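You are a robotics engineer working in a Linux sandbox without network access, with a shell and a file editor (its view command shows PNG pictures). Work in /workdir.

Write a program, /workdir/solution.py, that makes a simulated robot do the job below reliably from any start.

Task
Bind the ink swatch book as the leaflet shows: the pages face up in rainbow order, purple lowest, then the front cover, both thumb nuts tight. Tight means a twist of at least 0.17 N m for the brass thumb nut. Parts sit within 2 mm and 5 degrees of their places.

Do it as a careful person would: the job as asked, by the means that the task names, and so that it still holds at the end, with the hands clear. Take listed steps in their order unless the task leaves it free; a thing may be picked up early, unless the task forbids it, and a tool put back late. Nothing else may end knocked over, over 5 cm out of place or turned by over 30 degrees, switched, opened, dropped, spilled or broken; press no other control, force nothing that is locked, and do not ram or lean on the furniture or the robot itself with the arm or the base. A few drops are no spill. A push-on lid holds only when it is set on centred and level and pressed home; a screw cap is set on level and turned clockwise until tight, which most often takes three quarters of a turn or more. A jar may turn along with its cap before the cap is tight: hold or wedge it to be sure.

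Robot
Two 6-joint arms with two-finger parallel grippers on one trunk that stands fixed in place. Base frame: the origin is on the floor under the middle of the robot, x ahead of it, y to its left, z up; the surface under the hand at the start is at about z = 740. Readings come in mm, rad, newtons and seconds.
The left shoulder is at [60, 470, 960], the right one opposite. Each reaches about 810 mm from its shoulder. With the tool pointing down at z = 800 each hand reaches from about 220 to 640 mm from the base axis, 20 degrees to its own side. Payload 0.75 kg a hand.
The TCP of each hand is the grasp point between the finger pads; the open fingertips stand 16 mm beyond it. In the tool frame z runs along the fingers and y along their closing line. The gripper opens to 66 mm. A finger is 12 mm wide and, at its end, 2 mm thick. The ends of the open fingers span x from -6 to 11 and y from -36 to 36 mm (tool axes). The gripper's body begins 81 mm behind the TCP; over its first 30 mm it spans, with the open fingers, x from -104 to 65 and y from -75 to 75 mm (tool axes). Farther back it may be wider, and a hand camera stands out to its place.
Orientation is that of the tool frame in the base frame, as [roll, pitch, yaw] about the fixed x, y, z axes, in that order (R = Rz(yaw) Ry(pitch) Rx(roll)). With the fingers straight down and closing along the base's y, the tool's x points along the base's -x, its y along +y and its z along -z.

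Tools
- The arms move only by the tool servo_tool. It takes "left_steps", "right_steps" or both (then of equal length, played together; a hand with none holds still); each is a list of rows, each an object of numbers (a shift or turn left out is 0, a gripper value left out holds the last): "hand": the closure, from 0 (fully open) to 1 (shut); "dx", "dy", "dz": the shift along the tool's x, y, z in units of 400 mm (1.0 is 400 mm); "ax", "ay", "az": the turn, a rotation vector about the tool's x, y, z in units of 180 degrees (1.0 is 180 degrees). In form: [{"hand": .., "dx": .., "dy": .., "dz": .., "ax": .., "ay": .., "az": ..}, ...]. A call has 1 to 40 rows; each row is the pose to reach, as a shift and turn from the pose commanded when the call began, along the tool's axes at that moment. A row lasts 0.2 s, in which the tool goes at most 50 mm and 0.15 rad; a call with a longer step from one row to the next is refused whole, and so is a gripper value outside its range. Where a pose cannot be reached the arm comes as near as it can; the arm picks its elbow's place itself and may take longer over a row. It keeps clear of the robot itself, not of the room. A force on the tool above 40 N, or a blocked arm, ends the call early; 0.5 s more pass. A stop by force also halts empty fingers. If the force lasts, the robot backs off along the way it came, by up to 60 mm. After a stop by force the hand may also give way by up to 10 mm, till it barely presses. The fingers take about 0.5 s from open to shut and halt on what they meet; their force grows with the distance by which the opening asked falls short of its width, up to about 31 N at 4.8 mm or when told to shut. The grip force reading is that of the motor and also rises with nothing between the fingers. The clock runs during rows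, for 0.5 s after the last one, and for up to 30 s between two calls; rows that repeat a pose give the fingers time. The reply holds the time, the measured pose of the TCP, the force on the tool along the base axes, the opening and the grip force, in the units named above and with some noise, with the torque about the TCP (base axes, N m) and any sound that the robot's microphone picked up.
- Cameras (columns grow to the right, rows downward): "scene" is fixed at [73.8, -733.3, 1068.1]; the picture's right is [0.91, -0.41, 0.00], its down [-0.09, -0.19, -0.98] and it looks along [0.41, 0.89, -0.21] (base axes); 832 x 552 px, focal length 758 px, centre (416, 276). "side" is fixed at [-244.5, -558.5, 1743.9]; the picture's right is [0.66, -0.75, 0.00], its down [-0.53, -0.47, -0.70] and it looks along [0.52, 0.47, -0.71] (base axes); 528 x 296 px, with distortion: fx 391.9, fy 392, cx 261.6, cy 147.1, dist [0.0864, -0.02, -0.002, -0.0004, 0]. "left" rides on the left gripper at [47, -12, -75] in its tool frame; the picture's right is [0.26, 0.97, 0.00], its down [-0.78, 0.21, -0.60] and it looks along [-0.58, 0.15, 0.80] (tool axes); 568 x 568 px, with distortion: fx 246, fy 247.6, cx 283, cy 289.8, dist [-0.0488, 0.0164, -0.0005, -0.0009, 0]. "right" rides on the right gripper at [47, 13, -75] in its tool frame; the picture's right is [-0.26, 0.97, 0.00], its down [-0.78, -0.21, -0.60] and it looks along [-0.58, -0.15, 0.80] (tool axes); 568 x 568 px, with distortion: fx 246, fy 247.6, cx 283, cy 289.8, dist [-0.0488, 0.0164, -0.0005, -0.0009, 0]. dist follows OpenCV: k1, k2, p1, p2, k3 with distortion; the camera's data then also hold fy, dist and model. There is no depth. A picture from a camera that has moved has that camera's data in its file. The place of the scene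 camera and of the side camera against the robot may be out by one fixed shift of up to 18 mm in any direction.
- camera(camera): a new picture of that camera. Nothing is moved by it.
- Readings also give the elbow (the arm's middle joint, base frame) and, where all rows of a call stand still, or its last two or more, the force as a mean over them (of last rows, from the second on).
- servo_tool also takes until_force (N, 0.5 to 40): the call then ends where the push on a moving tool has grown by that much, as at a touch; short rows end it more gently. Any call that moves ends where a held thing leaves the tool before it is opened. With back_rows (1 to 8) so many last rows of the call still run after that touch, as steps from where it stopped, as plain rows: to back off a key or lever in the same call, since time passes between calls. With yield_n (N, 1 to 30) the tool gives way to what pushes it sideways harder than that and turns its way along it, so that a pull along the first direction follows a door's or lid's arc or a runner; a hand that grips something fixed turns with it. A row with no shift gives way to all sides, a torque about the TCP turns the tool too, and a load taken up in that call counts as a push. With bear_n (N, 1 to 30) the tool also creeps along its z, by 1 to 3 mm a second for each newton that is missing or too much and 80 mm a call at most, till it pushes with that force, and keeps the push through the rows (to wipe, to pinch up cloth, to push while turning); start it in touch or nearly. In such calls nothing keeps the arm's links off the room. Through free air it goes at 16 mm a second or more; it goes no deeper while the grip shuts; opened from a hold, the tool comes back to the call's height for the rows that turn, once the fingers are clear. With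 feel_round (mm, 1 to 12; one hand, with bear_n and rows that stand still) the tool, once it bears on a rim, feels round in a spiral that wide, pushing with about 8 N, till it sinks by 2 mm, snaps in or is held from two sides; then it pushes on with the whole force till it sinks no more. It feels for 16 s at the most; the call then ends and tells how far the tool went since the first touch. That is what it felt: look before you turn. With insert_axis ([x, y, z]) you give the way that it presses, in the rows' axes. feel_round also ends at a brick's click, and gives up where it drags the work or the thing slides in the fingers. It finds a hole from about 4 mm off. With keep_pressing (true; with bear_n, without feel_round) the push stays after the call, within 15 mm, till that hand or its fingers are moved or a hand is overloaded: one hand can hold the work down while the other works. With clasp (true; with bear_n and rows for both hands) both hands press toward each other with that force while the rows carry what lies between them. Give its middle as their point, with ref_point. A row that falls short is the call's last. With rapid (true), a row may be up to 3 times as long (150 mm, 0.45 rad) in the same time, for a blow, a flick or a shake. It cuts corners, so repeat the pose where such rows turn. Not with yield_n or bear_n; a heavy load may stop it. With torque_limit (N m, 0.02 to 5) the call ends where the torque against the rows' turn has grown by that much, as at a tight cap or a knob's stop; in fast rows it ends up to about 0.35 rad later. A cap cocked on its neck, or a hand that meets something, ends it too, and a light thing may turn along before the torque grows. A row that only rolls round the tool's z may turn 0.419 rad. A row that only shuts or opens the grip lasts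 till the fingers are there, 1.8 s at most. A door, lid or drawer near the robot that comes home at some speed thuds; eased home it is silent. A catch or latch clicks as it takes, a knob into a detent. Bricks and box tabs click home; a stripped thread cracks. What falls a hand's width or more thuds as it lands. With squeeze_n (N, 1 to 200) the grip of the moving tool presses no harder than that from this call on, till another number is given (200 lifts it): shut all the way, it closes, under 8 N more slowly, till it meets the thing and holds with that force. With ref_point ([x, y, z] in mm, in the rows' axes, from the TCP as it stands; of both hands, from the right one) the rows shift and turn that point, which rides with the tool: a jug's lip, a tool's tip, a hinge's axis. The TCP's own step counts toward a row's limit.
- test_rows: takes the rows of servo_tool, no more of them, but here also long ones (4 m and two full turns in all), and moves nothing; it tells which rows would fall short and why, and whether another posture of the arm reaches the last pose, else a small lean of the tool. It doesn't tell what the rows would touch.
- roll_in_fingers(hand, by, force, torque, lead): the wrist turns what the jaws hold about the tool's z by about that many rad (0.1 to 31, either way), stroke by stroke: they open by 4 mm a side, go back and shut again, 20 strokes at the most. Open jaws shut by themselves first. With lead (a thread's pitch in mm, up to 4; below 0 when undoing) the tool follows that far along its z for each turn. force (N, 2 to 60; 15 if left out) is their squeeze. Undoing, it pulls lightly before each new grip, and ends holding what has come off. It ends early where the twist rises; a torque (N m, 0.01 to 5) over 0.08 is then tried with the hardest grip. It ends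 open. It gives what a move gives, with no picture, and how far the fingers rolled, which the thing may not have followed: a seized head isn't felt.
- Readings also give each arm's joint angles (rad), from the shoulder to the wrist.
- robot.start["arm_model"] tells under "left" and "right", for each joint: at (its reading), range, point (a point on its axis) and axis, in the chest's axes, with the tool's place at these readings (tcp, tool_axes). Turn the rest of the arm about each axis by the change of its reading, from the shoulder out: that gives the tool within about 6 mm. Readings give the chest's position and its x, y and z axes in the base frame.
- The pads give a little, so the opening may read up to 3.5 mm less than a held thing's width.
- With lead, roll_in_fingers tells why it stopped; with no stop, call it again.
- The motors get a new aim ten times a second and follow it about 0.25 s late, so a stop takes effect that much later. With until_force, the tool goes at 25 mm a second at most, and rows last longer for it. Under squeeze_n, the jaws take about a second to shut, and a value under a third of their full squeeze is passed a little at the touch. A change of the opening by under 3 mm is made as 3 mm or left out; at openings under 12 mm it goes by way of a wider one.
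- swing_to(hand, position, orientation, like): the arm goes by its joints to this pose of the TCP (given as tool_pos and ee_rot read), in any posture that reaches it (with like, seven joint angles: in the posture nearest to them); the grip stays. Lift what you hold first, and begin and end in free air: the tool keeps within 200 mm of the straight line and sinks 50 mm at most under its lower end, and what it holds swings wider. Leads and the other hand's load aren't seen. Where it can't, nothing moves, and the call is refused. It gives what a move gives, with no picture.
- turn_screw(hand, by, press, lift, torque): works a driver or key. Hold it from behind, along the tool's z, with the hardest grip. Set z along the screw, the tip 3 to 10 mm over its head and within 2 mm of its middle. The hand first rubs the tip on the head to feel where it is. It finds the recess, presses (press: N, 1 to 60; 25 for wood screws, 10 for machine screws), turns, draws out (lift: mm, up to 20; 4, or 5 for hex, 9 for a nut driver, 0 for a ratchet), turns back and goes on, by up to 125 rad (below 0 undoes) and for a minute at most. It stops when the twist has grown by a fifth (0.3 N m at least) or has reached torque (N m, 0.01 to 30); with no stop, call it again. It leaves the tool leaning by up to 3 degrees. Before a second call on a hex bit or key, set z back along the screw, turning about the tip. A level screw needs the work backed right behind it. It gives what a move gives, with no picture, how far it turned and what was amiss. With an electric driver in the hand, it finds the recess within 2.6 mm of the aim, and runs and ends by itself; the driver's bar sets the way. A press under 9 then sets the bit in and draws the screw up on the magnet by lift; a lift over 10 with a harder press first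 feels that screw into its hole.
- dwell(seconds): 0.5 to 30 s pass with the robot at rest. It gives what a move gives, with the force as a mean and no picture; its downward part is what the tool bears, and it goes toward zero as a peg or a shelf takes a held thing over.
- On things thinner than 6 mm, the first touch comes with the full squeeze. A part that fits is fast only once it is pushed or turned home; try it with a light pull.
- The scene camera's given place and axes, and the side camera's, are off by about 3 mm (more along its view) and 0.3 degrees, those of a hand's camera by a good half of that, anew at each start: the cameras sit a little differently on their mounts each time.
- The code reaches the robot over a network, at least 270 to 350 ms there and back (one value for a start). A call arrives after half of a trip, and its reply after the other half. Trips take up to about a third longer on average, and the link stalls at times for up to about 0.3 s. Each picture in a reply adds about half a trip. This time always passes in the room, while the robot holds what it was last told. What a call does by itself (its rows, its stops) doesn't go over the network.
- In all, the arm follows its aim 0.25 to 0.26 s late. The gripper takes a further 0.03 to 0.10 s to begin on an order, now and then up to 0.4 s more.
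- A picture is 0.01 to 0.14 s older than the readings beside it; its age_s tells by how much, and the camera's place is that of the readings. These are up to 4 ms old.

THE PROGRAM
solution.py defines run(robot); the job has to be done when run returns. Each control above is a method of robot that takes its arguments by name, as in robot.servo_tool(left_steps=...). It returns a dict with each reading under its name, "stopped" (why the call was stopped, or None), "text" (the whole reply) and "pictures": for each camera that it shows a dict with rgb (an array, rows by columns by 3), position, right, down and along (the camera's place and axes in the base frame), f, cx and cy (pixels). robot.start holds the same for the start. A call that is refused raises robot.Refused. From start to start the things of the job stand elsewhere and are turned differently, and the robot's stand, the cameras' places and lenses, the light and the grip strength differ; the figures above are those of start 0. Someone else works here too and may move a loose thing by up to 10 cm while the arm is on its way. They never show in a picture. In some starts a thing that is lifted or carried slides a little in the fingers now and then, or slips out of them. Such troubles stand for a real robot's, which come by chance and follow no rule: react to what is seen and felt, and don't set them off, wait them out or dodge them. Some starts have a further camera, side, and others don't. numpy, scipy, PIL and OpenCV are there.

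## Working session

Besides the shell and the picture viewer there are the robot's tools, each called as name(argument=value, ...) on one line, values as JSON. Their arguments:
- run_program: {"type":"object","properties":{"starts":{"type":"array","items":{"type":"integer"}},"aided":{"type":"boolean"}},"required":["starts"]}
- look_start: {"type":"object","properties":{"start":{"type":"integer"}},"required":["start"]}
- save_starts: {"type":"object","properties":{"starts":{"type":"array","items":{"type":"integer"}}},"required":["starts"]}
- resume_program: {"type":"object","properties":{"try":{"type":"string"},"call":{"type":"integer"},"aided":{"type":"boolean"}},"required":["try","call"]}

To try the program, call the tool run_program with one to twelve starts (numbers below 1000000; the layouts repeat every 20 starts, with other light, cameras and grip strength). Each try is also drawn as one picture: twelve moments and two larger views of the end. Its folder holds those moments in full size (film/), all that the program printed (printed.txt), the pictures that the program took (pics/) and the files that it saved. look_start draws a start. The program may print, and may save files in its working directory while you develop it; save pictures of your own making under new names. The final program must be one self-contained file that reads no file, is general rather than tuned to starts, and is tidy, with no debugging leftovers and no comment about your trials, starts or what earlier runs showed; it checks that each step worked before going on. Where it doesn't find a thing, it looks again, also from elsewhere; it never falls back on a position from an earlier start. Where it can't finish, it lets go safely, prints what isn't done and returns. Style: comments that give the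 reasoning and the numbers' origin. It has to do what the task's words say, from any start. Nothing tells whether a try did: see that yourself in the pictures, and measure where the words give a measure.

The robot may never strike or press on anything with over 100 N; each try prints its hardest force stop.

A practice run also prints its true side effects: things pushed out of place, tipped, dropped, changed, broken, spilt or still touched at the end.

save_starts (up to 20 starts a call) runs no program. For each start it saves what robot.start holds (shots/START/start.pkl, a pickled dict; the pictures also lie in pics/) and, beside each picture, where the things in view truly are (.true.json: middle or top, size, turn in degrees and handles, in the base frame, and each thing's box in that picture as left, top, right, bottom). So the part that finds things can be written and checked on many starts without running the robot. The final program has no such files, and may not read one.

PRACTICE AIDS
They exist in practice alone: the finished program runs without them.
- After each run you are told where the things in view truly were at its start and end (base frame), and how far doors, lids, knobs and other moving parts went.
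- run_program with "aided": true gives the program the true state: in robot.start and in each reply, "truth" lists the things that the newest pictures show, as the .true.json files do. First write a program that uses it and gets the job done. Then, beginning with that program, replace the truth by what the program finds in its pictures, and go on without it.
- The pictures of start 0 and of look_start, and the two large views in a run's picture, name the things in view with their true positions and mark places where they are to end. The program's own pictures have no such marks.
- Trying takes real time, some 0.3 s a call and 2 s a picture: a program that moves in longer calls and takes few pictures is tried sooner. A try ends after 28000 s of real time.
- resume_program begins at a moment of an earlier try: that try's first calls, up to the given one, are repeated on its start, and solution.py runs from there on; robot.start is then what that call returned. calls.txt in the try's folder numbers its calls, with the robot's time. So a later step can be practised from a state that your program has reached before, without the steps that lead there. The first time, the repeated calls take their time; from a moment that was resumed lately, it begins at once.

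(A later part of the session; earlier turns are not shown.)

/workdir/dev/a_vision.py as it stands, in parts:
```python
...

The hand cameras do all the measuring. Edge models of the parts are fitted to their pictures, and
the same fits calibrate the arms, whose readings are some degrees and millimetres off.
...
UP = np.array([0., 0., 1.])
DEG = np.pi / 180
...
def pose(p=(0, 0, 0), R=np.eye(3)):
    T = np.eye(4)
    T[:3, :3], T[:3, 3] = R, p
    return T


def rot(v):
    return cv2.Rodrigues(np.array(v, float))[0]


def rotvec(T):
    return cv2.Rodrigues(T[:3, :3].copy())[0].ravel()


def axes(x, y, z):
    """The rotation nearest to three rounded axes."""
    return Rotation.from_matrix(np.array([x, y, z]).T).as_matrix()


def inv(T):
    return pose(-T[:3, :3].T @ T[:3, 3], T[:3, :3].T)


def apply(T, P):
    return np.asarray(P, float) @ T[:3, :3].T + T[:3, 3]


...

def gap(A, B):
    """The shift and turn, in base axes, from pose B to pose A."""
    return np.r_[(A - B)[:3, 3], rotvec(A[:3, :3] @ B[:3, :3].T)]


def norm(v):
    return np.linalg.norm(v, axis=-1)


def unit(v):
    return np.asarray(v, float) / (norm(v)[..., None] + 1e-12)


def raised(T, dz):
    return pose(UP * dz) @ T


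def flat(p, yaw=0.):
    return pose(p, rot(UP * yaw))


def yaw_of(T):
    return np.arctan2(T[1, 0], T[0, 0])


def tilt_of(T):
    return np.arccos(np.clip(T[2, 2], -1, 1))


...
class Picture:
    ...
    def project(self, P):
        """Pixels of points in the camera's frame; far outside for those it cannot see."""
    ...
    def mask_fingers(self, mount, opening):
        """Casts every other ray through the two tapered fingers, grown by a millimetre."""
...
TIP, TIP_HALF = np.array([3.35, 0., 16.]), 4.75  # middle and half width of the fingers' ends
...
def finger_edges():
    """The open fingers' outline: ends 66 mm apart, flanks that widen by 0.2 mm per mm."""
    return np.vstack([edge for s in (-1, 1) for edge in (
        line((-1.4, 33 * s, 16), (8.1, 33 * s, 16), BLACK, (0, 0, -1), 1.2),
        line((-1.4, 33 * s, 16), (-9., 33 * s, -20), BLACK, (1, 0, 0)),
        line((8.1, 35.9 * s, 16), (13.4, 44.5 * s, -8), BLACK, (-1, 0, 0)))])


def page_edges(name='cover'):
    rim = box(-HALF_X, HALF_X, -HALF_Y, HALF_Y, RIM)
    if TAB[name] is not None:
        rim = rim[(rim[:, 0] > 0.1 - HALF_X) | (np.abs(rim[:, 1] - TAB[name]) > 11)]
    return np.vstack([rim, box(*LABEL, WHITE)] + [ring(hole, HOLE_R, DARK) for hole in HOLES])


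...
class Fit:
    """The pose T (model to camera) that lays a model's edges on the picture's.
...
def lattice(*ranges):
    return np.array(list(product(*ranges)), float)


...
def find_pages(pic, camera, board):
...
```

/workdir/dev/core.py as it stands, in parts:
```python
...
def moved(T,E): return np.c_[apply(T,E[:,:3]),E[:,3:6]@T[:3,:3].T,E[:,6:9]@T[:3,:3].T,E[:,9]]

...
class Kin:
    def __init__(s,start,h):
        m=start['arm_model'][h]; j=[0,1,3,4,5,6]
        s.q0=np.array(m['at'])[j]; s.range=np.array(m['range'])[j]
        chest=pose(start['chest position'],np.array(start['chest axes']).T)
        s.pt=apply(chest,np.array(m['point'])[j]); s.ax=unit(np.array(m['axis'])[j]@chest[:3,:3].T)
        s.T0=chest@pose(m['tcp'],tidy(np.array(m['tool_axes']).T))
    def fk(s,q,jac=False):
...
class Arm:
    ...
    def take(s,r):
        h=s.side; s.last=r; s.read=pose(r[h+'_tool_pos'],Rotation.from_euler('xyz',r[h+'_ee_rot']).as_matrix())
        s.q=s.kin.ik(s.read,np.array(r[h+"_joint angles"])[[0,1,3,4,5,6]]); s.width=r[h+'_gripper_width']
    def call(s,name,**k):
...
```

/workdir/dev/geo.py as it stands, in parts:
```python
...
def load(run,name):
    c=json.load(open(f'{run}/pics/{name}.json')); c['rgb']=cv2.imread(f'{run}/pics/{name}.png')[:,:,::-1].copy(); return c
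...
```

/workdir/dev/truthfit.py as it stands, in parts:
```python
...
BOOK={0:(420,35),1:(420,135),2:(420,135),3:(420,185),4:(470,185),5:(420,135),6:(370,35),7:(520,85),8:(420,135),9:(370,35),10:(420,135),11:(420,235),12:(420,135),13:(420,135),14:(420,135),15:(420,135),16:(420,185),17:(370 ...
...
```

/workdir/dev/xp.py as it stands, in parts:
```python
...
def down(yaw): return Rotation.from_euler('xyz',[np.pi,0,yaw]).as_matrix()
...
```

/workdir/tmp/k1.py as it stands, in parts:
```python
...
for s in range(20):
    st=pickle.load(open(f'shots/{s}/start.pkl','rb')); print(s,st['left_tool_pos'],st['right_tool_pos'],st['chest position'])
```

```bash
cd /workdir && cat > dev/b_arm.py <<'EOF'


# -------------------------------------------------------------------------------------- the arms
JOINTS = [0, 1, 3, 4, 5, 6]         # the third of the seven angles read is a dummy
WRIST = np.array([0., 0., -199.7])  # where the three wrist axes meet in the arm model
REACH = 599.                        # shoulder to wrist; the arm is stretched straight at 606
OPENING = 66.
# The command a joint swallows when it reverses: twice its friction over its stiffness, rounded up.
# The shoulder's is 0.045, some 25 mm at the tool, and is taken up by backing off by BACK_OFF.
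PLAY = np.array([.010, 0., .025, .018, .018, .018])
BACK_OFF = 36.


class Trouble(Exception):
    """A step has failed."""


def jacobian(lines, point):
    """How a point moves and turns with turns about lines, each given as direction and place."""
    return np.c_[np.cross(lines[:, 0], point - lines[:, 1]), lines[:, 0]].T


def lowest_tip(T, opening):
    ends = lattice((-TIP_HALF, TIP_HALF), (-opening / 2 - 2, opening / 2 + 2), [0]) + TIP
    return apply(T, ends)[:, 2].min()


class Arm:
    """Moves one arm by its joints. All poses are true ones unless they are called read."""

    def __init__(self, robot, side):
        self.robot, self.side = robot, side
        model = robot.start['arm_model'][side]
        chest = pose(robot.start['chest position'], axes(*robot.start['chest axes']))
        self.q0, self.range = np.array(model['at'])[JOINTS], np.array(model['range'])[JOINTS]
        self.T0 = chest @ pose(model['tcp'], axes(*model['tool_axes']))
        self.points = apply(chest, np.array(model['point'])[JOINTS])
        self.axes = unit(np.array(model['axis'])[JOINTS] @ chest[:3, :3].T)
        # The model is rounded; the last joint has to be a pure roll about the tool's z.
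        self.sense = np.sign(self.axes[5] @ self.T0[:3, 2])
        self.axes[5], self.points[5] = self.sense * self.T0[:3, 2], self.T0[:3, 3]
        # Found by the map: six joint offsets, shift and tilt at the shoulder, turn of the camera.
        self.error = np.zeros(15)
        self.lag = np.zeros(6)  # command less reading, at the end of an approach
        self.take(robot.start)
        self.aim = self.q.copy()
        # The camera sits a few mm off its given place, so it is placed by its view of the fingers.
        self.first = Picture(robot.start['pictures'][side])
        given = inv(self.read) @ self.first.given
        self.fitted_mount = inv(Fit(self.first, inv(given), finger_edges(), (14, 8, 4, 2, 2),
                                    (2.5, 2.5, 3., .003, .003, .003)).T)
        self.first.mask_fingers(self.fitted_mount, self.width)

    # Kinematics
    def chain(self, q):
        """The model's tool pose and the lines of its joints."""
        T, lines = np.eye(4), []
        for axis, point, angle in zip(self.axes, self.points, q - self.q0):
            lines.append((T[:3, :3] @ axis, apply(T, point)))
            T = T @ turn_about(point, axis * angle)
        return T @ self.T0, np.array(lines)

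    def solve(self, T, q):
        """The model's joint angles for a pose, by damped Newton steps from q."""
        scale = np.array([1, 1, 1, 200, 200, 200.])
        for _ in range(80):
            now, lines = self.chain(q)
            miss, J = scale * gap(T, now), scale[:, None] * jacobian(lines, now[:3, 3])
            if norm(miss) < 1e-3:
                break
            step = np.linalg.solve(J.T @ J + np.eye(6), J.T @ miss)
            q = q + step * min(1, 0.25 / np.abs(step).max())
            q[2] = max(q[2], 0.3)  # the elbow must not pass through straight, at 0.2
        return (q + np.pi) % (2 * np.pi) - np.pi

    def base(self):
        return pose(self.error[6:9]) @ turn_about(self.points[1], self.error[9:12])

    def shoulder(self):
        return self.points[1] + self.error[6:9]

    def mount(self):
        return pose(R=rot(self.error[12:])) @ self.fitted_mount

    def tool(self):
        return self.base() @ self.chain(self.q + self.error[:6])[0]

    def camera(self):
        return self.tool() @ self.mount()

    def joints(self, T):
        """The angles that the joints read when the tool is at T."""
        q = self.solve(inv(self.base()) @ T, self.q + self.error[:6]) - self.error[:6]
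        return np.clip(q, *self.range.T)

    def heading(self, point):
        x, y, _ = self.shoulder() - point
        return np.arctan2(y, x)

    def effort(self, T):
        """Rates tool poses: best with the arm bent and the camera on the shoulder's side."""
        back = self.shoulder() - T[..., :3, 3] - T[..., :3, :3] @ WRIST
        square = (unit(back[..., :2]) * unit(T[..., :2, 0])).sum(-1)
        spare = REACH - norm(back)
        return np.where((spare > 1) & (square > -0.9),  # the roll joint ends at 3.05 rad
                        0.2 * (1 - square) + 0.02 * np.maximum(12 - spare, 0), np.inf)

    def leaned(self, T, pivot, axis=None):
        """T, turned about a pivot just far enough toward the shoulder to come within reach."""
        if axis is None:
            axis = unit(np.cross(apply(T, WRIST) - pivot, self.shoulder() - pivot))
        for _ in range(8):
            out = apply(T, WRIST) - self.shoulder()
            rate = unit(out) @ np.cross(axis, apply(T, WRIST) - pivot)
            T = turn_about(pivot, axis * np.clip(min(REACH - norm(out), 0) / rate, -.15, .15)) @ T
        return T

    # Moving
    def take(self, reply):
        """Keeps a reply's readings; the pose is read more finely than the joint angles."""
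        def reading(name):
            return np.array(reply[f'{self.side}_{name}'], float)
        self.read = pose(reading('tool_pos'), Rotation.from_euler('xyz', reading('ee_rot')).as_matrix())
        self.q = self.solve(self.read, reading('joint angles')[JOINTS])
        self.width, self.moment = reading('gripper_width'), reading('moment')

    def rows_to(self, a, b):
        """Joint angles from a to b in steps that a row may take: 50 mm, 0.15 rad, 0.419 of roll."""
        if np.array_equal(a[:5], b[:5]):
            rows = abs(b - a)[5] / 0.4
        else:
            way = [self.chain(q)[0] for q in np.linspace(a, b, 7)]
            steps = np.array([gap(A, B) for A, B in zip(way, way[1:])])
            rows = 6 * max(norm(steps[:, :3]).max() / 42, norm(steps[:, 3:]).max() / 0.13)
        return list(np.linspace(a, b, int(rows) + 2)[1:])

    def play(self, path, opening=None, **options):
        """Commands a path of joint angles; returns why it was stopped, or None."""
        path = [q for a, b in zip([self.aim, *path], path) for q in self.rows_to(a, b)]
        hand = {} if opening is None else {'hand': 1 - opening / OPENING}
        for first in range(0, len(path), 22):  # less than half a turn in a call
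            origin, part = inv(self.chain(self.aim)[0]), path[first:first + 22]
            steps = [origin @ self.chain(q)[0] for q in part]
            rows = [dict(zip(('dx', 'dy', 'dz', 'ax', 'ay', 'az'),
                             np.r_[S[:3, 3] / 400, rotvec(S) / np.pi].round(8).tolist()), **hand)
                    for S in steps]
            reply = self.robot.servo_tool(**{self.side + '_steps': rows}, **options)
            self.take(reply)
            if reply['stopped']:
                self.aim = self.q.copy()  # after a stop the command is the measured pose
                return reply['stopped']
            self.aim = part[-1]
        return None

    def move(self, path):
        """A path through free air: any stop means a touch, or a part lost from the fingers."""
        stopped = self.play(path)
        if stopped:
            raise Trouble(f'the {self.side} arm stopped: {stopped}')

    def approach(self, T, tolerance=np.inf, points=(TIP,), onward=np.zeros(6)):
        """Comes down on T until these points of the tool miss their places by under tolerance.

        Friction holds each joint off its command, but by the same angle whenever it arrives from
        the same side. So the run is repeated with that lag added. Each joint arrives the way it
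        is to go on: as given by onward, or else straight down. It then follows without delay.
        """
        q = self.joints(T)
        tool, lines = self.chain(q)
        back = np.linalg.solve(jacobian(lines, tool[:3, 3]), np.r_[BACK_OFF * UP, 0, 0, 0])
        kick = PLAY * np.where(np.abs(onward) > 0.03, -np.sign(onward), np.sign(back + 0.003))
        for _ in range(5):
            self.move([q + self.lag + back * b + kick * k for b, k in (
                (1, 0), (1, 0), (1, 1), (1, 1), (.75, .45), (.55, .15), (.4, 0), (.25, 0), (.13, 0),
                (.05, 0), (0, 0), (0, 0))])
            self.lag += np.clip(q - self.q, -0.04, 0.04)
            miss = apply(self.tool(), points) - apply(T, points)
            if norm(miss * (1, 1, 0.4)).max() < tolerance:
                break

    def lower(self, depth, **options):
        """Goes on straight down after an approach."""
        step = self.joints(raised(self.tool(), -depth)) - self.q
        rows = int(abs(depth) / 3) + 2
        return self.play([self.aim + step * f for f in (*np.linspace(0, 1, rows)[1:], 1)], **options)

    def shut(self, squeeze):
        self.play([self.aim] * 2, 0., squeeze_n=squeeze)

    def open(self, opening=OPENING):
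        self.play([self.aim], opening)

    def picture(self):
        self.take(self.robot.dwell(seconds=0.5))  # pictures are older than readings: come to rest
        pic = Picture(self.robot.camera(camera=self.side)['pictures'][self.side])
        pic.mask_fingers(self.mount(), self.width)
        return pic


# --------------------------------------------------------------------------------------- the map
class Map:
    """Where the parts lie, solved together with the errors of both arms.

    A part at rest is a level mark: x, y, z and yaw. Seen from several postures, the marks tell
    each arm's joint offsets, and with them the tool's place to a few tenths of a millimetre.
    """
    SPREAD = np.r_[[.05] * 6, [3.] * 3, [.005] * 3, [.003] * 3]  # of Arm.error, from the data sheet
    NOISE = np.diag(np.r_[[.3] * 3, [.003] * 3] ** 2)            # of a sighting, beyond its fit's

    def __init__(self, arms):
        self.arms = arms
        self.marks, self.sightings = [], []
        self.index, self.latest = {}, {}  # by name: the mark in force, and the pose last seen
        self.prior = []
        for arm in arms:  # however the joints are off, the TCP is within about 8 mm of its reading
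            J = jacobian(arm.chain(arm.q)[1], arm.read[:3, 3])[:3]
            self.prior.append(np.diag(self.SPREAD ** -2) + np.pad(J.T @ J / 8 ** 2, (0, 9)))

    def mark(self, i):
        return flat(self.marks[i][:3], self.marks[i][3])

    def place(self, name):
        return self.latest[name] if tilt_of(self.latest[name]) > 4 * DEG else self.mark(self.index[name])

    def forget(self, name):
        self.index.pop(name, None)

    def add(self, arm, fits):
        """Enters the fits of one picture. A part that is 3 mm off its mark has been moved."""
        entries = {}
        self.sightings.append((arm, arm.q, entries))
        fresh = [name for name in fits if name not in self.index]
        for again in (False, True):
            for name in fresh:
                T = arm.camera() @ fits[name].T
                self.index[name] = len(self.marks)
                self.marks.append(np.r_[T[:3, 3], yaw_of(T)])
            entries.update({name: (self.index[name], fit) for name, fit in fits.items()})
            for _ in range(8):
                if not fits or (again and not fresh) or self.improve() < 0.1:
                    break
            self.latest.update({name: arm.camera() @ fit.T for name, fit in fits.items()})
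            misses = {name: gap(self.latest[name], self.mark(self.index[name])) for name in fits}
            fresh = [name for name, miss in misses.items() if norm(miss * (1, 1, 1, 0, 0, 50)) > 3]

    def improve(self):
        """One robust Gauss-Newton step for all unknowns; returns how far it moved the marks."""
        size = 30 + 4 * len(self.marks)
        H, g = np.eye(size) * 1e-9, np.zeros(size)
        for k, arm in enumerate(self.arms):
            own = slice(15 * k, 15 * k + 15)
            H[own, own] += self.prior[k]
            g[own] -= self.prior[k] @ arm.error
        for arm, q, entries in self.sightings:
            tool, lines = arm.chain(q + arm.error[:6])
            lines = np.r_[lines, [(axis, arm.points[1]) for axis in np.eye(3)],
                          [(axis, tool[:3, 3]) for axis in tool[:3, :3].T]]
            camera = arm.base() @ tool @ arm.mount()
            for i, fit in entries.values():
                seen = camera @ fit.T
                miss, turn = gap(seen, self.mark(i)), np.kron(np.eye(2), seen[:3, :3])
                W = np.linalg.inv(turn @ fit.cov @ turn.T + self.NOISE)
                W /= 1 + miss @ W @ miss / 12  # wrong fits and moved parts count for little
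                J = jacobian(lines, seen[:3, 3])
                J = np.c_[J[:, :6], np.eye(6)[:, :3], J[:, 6:], -np.eye(6)[:, [0, 1, 2, 5]]]
                at = np.r_[15 * self.arms.index(arm) + np.arange(15), 30 + 4 * i + np.arange(4)]
                H[np.ix_(at, at)] += J.T @ W @ J
                g[at] -= J.T @ W @ miss
        step = np.linalg.solve(H, g)
        for arm, change in zip(self.arms, step[:30].reshape(2, 15)):
            arm.error += change
        self.marks = list(self.marks + step[30:].reshape(-1, 4))
        return np.abs(step[30:]).max()
EOF
python3 - <<'EOF'
s=open('/workdir/dev/a_vision.py').read()
s=s.replace('''def gap(A, B):''','''def turn_about(point, v):
    R = rot(v)
    return pose(point - R @ point, R)


def gap(A, B):''')
s=s.replace('''def rotvec(T):
    return cv2.Rodrigues(T[:3, :3].copy())[0].ravel()''','''def rotvec(T):
    return Rotation.from_matrix(T[:3, :3]).as_rotvec()''')
open('/workdir/dev/a_vision.py','w').write(s)
EOF
cat > tmp/t_map.py <<'EOF'
import sys,time,pickle,glob; sys.path.insert(0,'dev')
from geo import load
exec(open('dev/a_vision.py').read()); exec(open('dev/b_arm.py').read())
np.set_printoptions(precision=2,suppress=True,linewidth=200)
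LAY=dict(purple=(0,-190),blue=(88,190),green=(-88,-190),yellow=(-88,190),orange=(88,-190),red=(0,190),cover=(92,0))
from truthfit import BOOK
for s in range(20):
    class Rb: start=pickle.load(open(f'shots/{s}/start.pkl','rb'))
    t0=time.time(); arms=[Arm(Rb,h) for h in('left','right')]; m=Map(arms); n=[]
    for a in arms:
        f=find_pages(a.first,a.camera(),750); m.add(a,f); n.append(len(f))
    e=np.array([m.mark(m.index[k])[:3,3]-np.r_[np.add(BOOK[s],LAY[k]),763] for k in m.index])
    print(s,n,len(m.index),len(m.marks),e.mean(0),e.std(0),np.degrees(arms[0].error[:6]),np.degrees(arms[1].error[:6]),(arms[0].fitted_mount[:3,3]),round(time.time()-t0,1))
EOF
python3 tmp/t_map.py
```

```text
0 [5, 3] 6 7 [ 2.46 -0.9   0.56] [1.22 0.55 1.37] [ 0.21  0.07 -0.09 -1.25 -0.05  1.44] [-0.46 -0.5   0.36  1.24 -0.8   0.2 ] [ 45.67 -13.33 -75.01] 0.7
1 [6, 3] 7 8 [4.76 0.28 3.47] [2.43 1.03 1.61] [ 2.01 -0.03 -0.12 -5.23 -1.29  0.33] [ 0.22 -1.01  0.6   1.47 -2.21 -2.35] [ 47.44 -12.65 -77.07] 0.9
2 [4, 3] 7 7 [ 2.72 -0.32  3.39] [2.34 4.57 1.16] [ 1.96 -0.67  0.44 -4.9  -1.59  0.15] [ 0.91 -0.45  0.25 -2.39 -1.2   0.07] [ 45.56 -12.37 -73.64] 0.8
3 [3, 3] 5 5 [ 2.2  -6.32  0.37] [2.78 1.42 1.46] [-1.66 -0.89  0.94  4.85 -1.13 -2.55] [-0.39  0.26 -0.24 -0.03  1.69 -0.82] [ 46.66 -11.1  -74.69] 0.7
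4 [4, 1] 4 4 [0.72 7.93 7.72] [5.8  2.81 1.48] [-0.28 -0.85  0.19 -0.36  0.55 -0.07] [-1.31 -1.15  1.47  1.62 -3.23  1.09] [ 46.82 -13.41 -75.07] 0.6
5 [4, 3] 6 8 [ 0.15 -2.75  0.36] [4.56 2.28 2.17] [ 0.12  0.22  0.06  0.17 -0.16 -1.39] [-0.84  0.18 -0.32  2.91  0.96 -1.93] [ 46.51 -12.52 -77.09] 0.7
6 [3, 2] 4 4 [2.36 2.1  1.99] [0.43 0.32 0.93] [ 1.04 -0.07 -0.13 -2.68 -0.67 -0.17] [ 1.49 -0.54  0.4  -2.27 -1.02 -1.28] [ 49.93 -11.85 -82.08] 0.5
7 [4, 3] 6 8 [-4.52 -0.03 -3.72] [2.34 1.64 6.57] [-0.25  0.48  0.24  0.56  0.2   0.77] [-0.82  0.23 -0.68  1.53  1.8   1.38] [ 46.52 -11.63 -75.05] 0.6
8 [5, 3] 6 8 [-1.02 -3.96 -2.01] [0.78 1.07 3.57] [ 0.16  0.06  0.54 -0.96 -0.76  1.56] [-0.08  0.22 -0.56 -0.23  1.91  1.11] [ 48.1  -12.09 -76.72] 0.7
9 [5, 3] 7 7 [3.55 1.83 3.03] [6.52 2.75 0.72] [ 1.24  0.06 -0.2  -4.42 -0.56  3.01] [-0.43 -0.42  0.22  1.36 -0.62  1.16] [ 44.8  -11.59 -75.55] 0.7
10 [6, 3] 7 8 [-2.28 -3.28 -1.22] [3.52 1.41 1.5 ] [ 1.78  0.13  0.5  -4.22 -0.26 -1.36] [ 0.01  0.12 -0.36  0.3   1.89 -1.98] [ 50.72 -11.88 -77.42] 0.7
11 [4, 3] 6 6 [ 4.51 -2.34 -0.17] [0.56 0.53 1.16] [-0.57 -0.02  0.15  1.47 -0.64  0.54] [-0.36 -0.19 -0.18  1.38 -0.67  0.27] [ 46.03 -11.63 -73.68] 0.6
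12 [5, 2] 5 7 [ 5.12 -3.19 -0.01] [3.35 2.06 3.4 ] [-1.02 -0.49  0.8   1.78 -1.83  2.3 ] [-0.08  0.18 -0.63 -0.72  1.55  2.89] [ 46.6  -13.5  -73.71] 0.5
13 [3, 3] 6 8 [-3.39 -5.04 -1.91] [12.09  5.03  4.68] [-0.4  -0.24  0.16  0.97 -0.53 -0.02] [ 0.56  0.32 -0.15 -1.34  0.72  0.01] [ 46.35 -12.8  -74.07] 0.7
14 [4, 3] 6 7 [ 0.46 -0.8  -2.34] [1.08 1.11 2.75] [ 1.01  0.91 -0.82 -2.9   1.68  0.24] [ 0.09 -0.49  0.44  0.97 -1.26 -1.6 ] [ 47.35 -11.81 -76.55] 1.0
15 [5, 2] 5 8 [0.21 1.96 2.72] [1.77 1.42 5.85] [-0.81 -1.37  1.49  1.55 -2.23 -1.65] [-2.4  -0.93  0.31  4.44 -0.3  -0.65] [ 46.59 -13.37 -76.61] 0.8
16 [5, 3] 6 8 [ 1.18 -6.53 -1.91] [0.79 0.35 2.47] [-0.08  0.16  0.39  0.43 -0.48  0.54] [-0.6   0.05 -0.5   1.15  0.7   1.09] [ 49.24 -13.39 -77.98] 0.8
17 [4, 3] 6 6 [ 2.52 -1.7   1.03] [1.61 0.69 1.3 ] [-1.13 -0.29  0.17  2.61  0.49 -0.08] [-0.59 -0.45  0.58  0.61 -0.7   0.29] [ 47.12 -11.1  -78.04] 0.9
18 [4, 1] 5 7 [-4.02  4.77  2.03] [18.4  5.2  7.1] [ 0.77 -0.67  0.43 -1.84 -1.47  0.05] [-1.03  1.39 -0.9   2.55  3.29  0.04] [ 44.97 -10.72 -73.02] 0.5
19 [4, 3] 6 8 [ 0.44 -3.22  0.14] [1.43 0.72 2.01] [-1.6  -0.08  0.29  4.24 -0.14 -1.44] [-0.02 -0.22 -0.01  0.09  0.07 -1.49] [ 47.83 -12.58 -77.31] 0.6
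```

```bash
cd /workdir && python3 - <<'EOF'
s=open('/workdir/dev/b_arm.py').read()
s=s.replace('''    NOISE = np.diag(np.r_[[.3] * 3, [.003] * 3] ** 2)            # of a sighting, beyond its fit's
''','''    NOISE = np.diag(np.r_[[.3] * 3, [.003] * 3] ** 2)            # beyond a fit's own, at 120 mm
''')
s=s.replace('''"""Enters the fits of one picture. A part that is 3 mm off its mark has been moved."""''','''"""Enters the fits of one picture. A part off its mark by 3 % of its distance has been moved."""''')
s=s.replace('''            fresh = [name for name, miss in misses.items() if norm(miss * (1, 1, 1, 0, 0, 50)) > 3]''','''            fresh = [name for name, miss in misses.items()
                     if norm(miss * (1, 1, 1, 0, 0, 50)) > 0.03 * norm(fits[name].T[:3, 3])]''')
s=s.replace('''turn @ fit.cov @ turn.T + self.NOISE)''','''turn @ fit.cov @ turn.T + self.NOISE * (norm(fit.T[:3, 3]) / 120) ** 4)''')
open('/workdir/dev/b_arm.py','w').write(s)
EOF
python3 tmp/t_map.py | cut -c1-70
cat > tmp/t_f.py <<'EOF'
import sys,time,pickle,glob; sys.path.insert(0,'dev')
exec(open('dev/a_vision.py').read()); exec(open('dev/b_arm.py').read())
ims=[]
for s,h in((6,'left'),(10,'left'),(18,'right'),(13,'right')):
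    class Rb: start=pickle.load(open(f'shots/{s}/start.pkl','rb'))
    a=Arm(Rb,h); p=a.first; im=cv2.resize(np.asarray(Rb.start['pictures'][h]['rgb'])[...,::-1],None,fx=1.5,fy=1.5)
    def dots(T,E,c):
        for u in p.project(apply(T,E[:,:3])): cv2.circle(im,tuple(np.int32((u+.5)*1.5)),1,c,-1)
    dots(inv(a.mount()),finger_edges(),(0,255,0))
    for n,f in find_pages(p,a.camera(),750).items(): dots(f.T,page_edges(),(255,255,0)); print(s,n,round(f.share,2),f.seen,(a.camera()@f.T)[:3,3].round(0))
    ims.append(im)
cv2.imwrite('tmp/a.png',np.vstack([np.hstack(ims[:2]),np.hstack(ims[2:])]))
EOF
python3 tmp/t_f.py
```

```text
0 [5, 3] 6 6 [ 2.78 -2.18  0.85] [1.93 0.69 2.45] [ 0.14 -0.    0.08 -
1 [6, 3] 7 7 [ 3.96 -1.85  2.3 ] [0.16 1.01 2.51] [ 1.74 -0.07 -0.03 -
2 [4, 3] 7 7 [ 2.21 -0.07  3.61] [2.83 4.51 1.13] [ 1.94 -0.61  0.4  -
3 [3, 3] 5 5 [ 5.44 -0.42  1.53] [1.89 1.21 2.84] [-1.23 -0.47  0.24  
4 [4, 1] 4 4 [0.02 3.35 5.84] [4.68 2.32 1.23] [ 0.08 -0.53  0.09 -0.3
5 [4, 3] 6 6 [2.77 0.45 4.42] [3.74 3.6  5.66] [ 0.3   0.13 -0.01 -0.3
6 [3, 2] 4 4 [1.93 2.4  2.83] [0.29 0.9  1.39] [ 0.93 -0.24  0.04 -2.5
7 [4, 3] 6 6 [-4.35  3.25 -2.62] [1.99 3.12 5.62] [-0.21  0.74 -0.18  
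8 [5, 3] 6 6 [ 0.38 -0.7  -0.24] [0.36 1.78 2.44] [ 0.27  0.25  0.14 -
9 [5, 3] 7 7 [2.6  1.87 3.01] [6.17 2.6  0.73] [ 0.97  0.01 -0.2  -4.0
10 [6, 3] 7 8 [-2.86 -2.86 -0.3 ] [1.42 1.08 2.06] [ 1.53  0.13  0.42 
11 [4, 3] 6 6 [ 5.72 -1.27  0.76] [0.84 0.41 2.27] [-0.59 -0.09  0.04 
12 [5, 2] 5 5 [ 6.84 -0.72  2.8 ] [2.81 2.66 1.33] [-0.81 -0.29  0.42 
13 [3, 3] 6 6 [-1.2  -0.34  2.05] [11.55  3.44  5.62] [-0.19 -0.27  0.
14 [4, 3] 6 7 [ 3.05 -5.8  -0.37] [0.8  0.87 2.1 ] [ 1.1   0.53 -0.28 
15 [5, 2] 5 5 [1.06 3.88 3.97] [3.57 2.85 3.58] [-0.37 -0.68  0.67  0.
16 [5, 3] 6 7 [ 1.66 -4.48  0.63] [0.94 0.94 1.88] [-0.18  0.19  0.22 
17 [4, 3] 6 6 [ 3.45 -2.61  0.89] [2.06 1.19 1.31] [-1.02 -0.14  0.02 
18 [4, 1] 5 6 [-0.9   6.99  0.85] [9.65 2.99 9.03] [ 0.77 -0.56  0.36 
19 [4, 3] 6 6 [ 3.5  -1.81  3.14] [0.66 1.81 0.77] [-1.04  0.27  0.01 
6 red 0.95 199 [356. 226. 760.]
6 yellow 0.98 249 [268. 224. 764.]
6 purple 0.96 150 [ 365. -153.  765.]
10 green 0.96 199 [320. -74. 777.]
10 purple 0.94 199 [407. -70. 774.]
10 cover 0.92 190 [490. 121. 763.]
10 red 0.94 199 [396. 308. 751.]
10 yellow 1.0 199 [308. 305. 756.]
10 blue 0.98 119 [470. 303. 772.]
18 orange 0.9 157 [616. -43. 752.]
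13 green 0.85 218 [311. -51. 774.]
13 orange 0.97 185 [491. -60. 750.]
13 purple 0.93 147 [400. -55. 760.]
```

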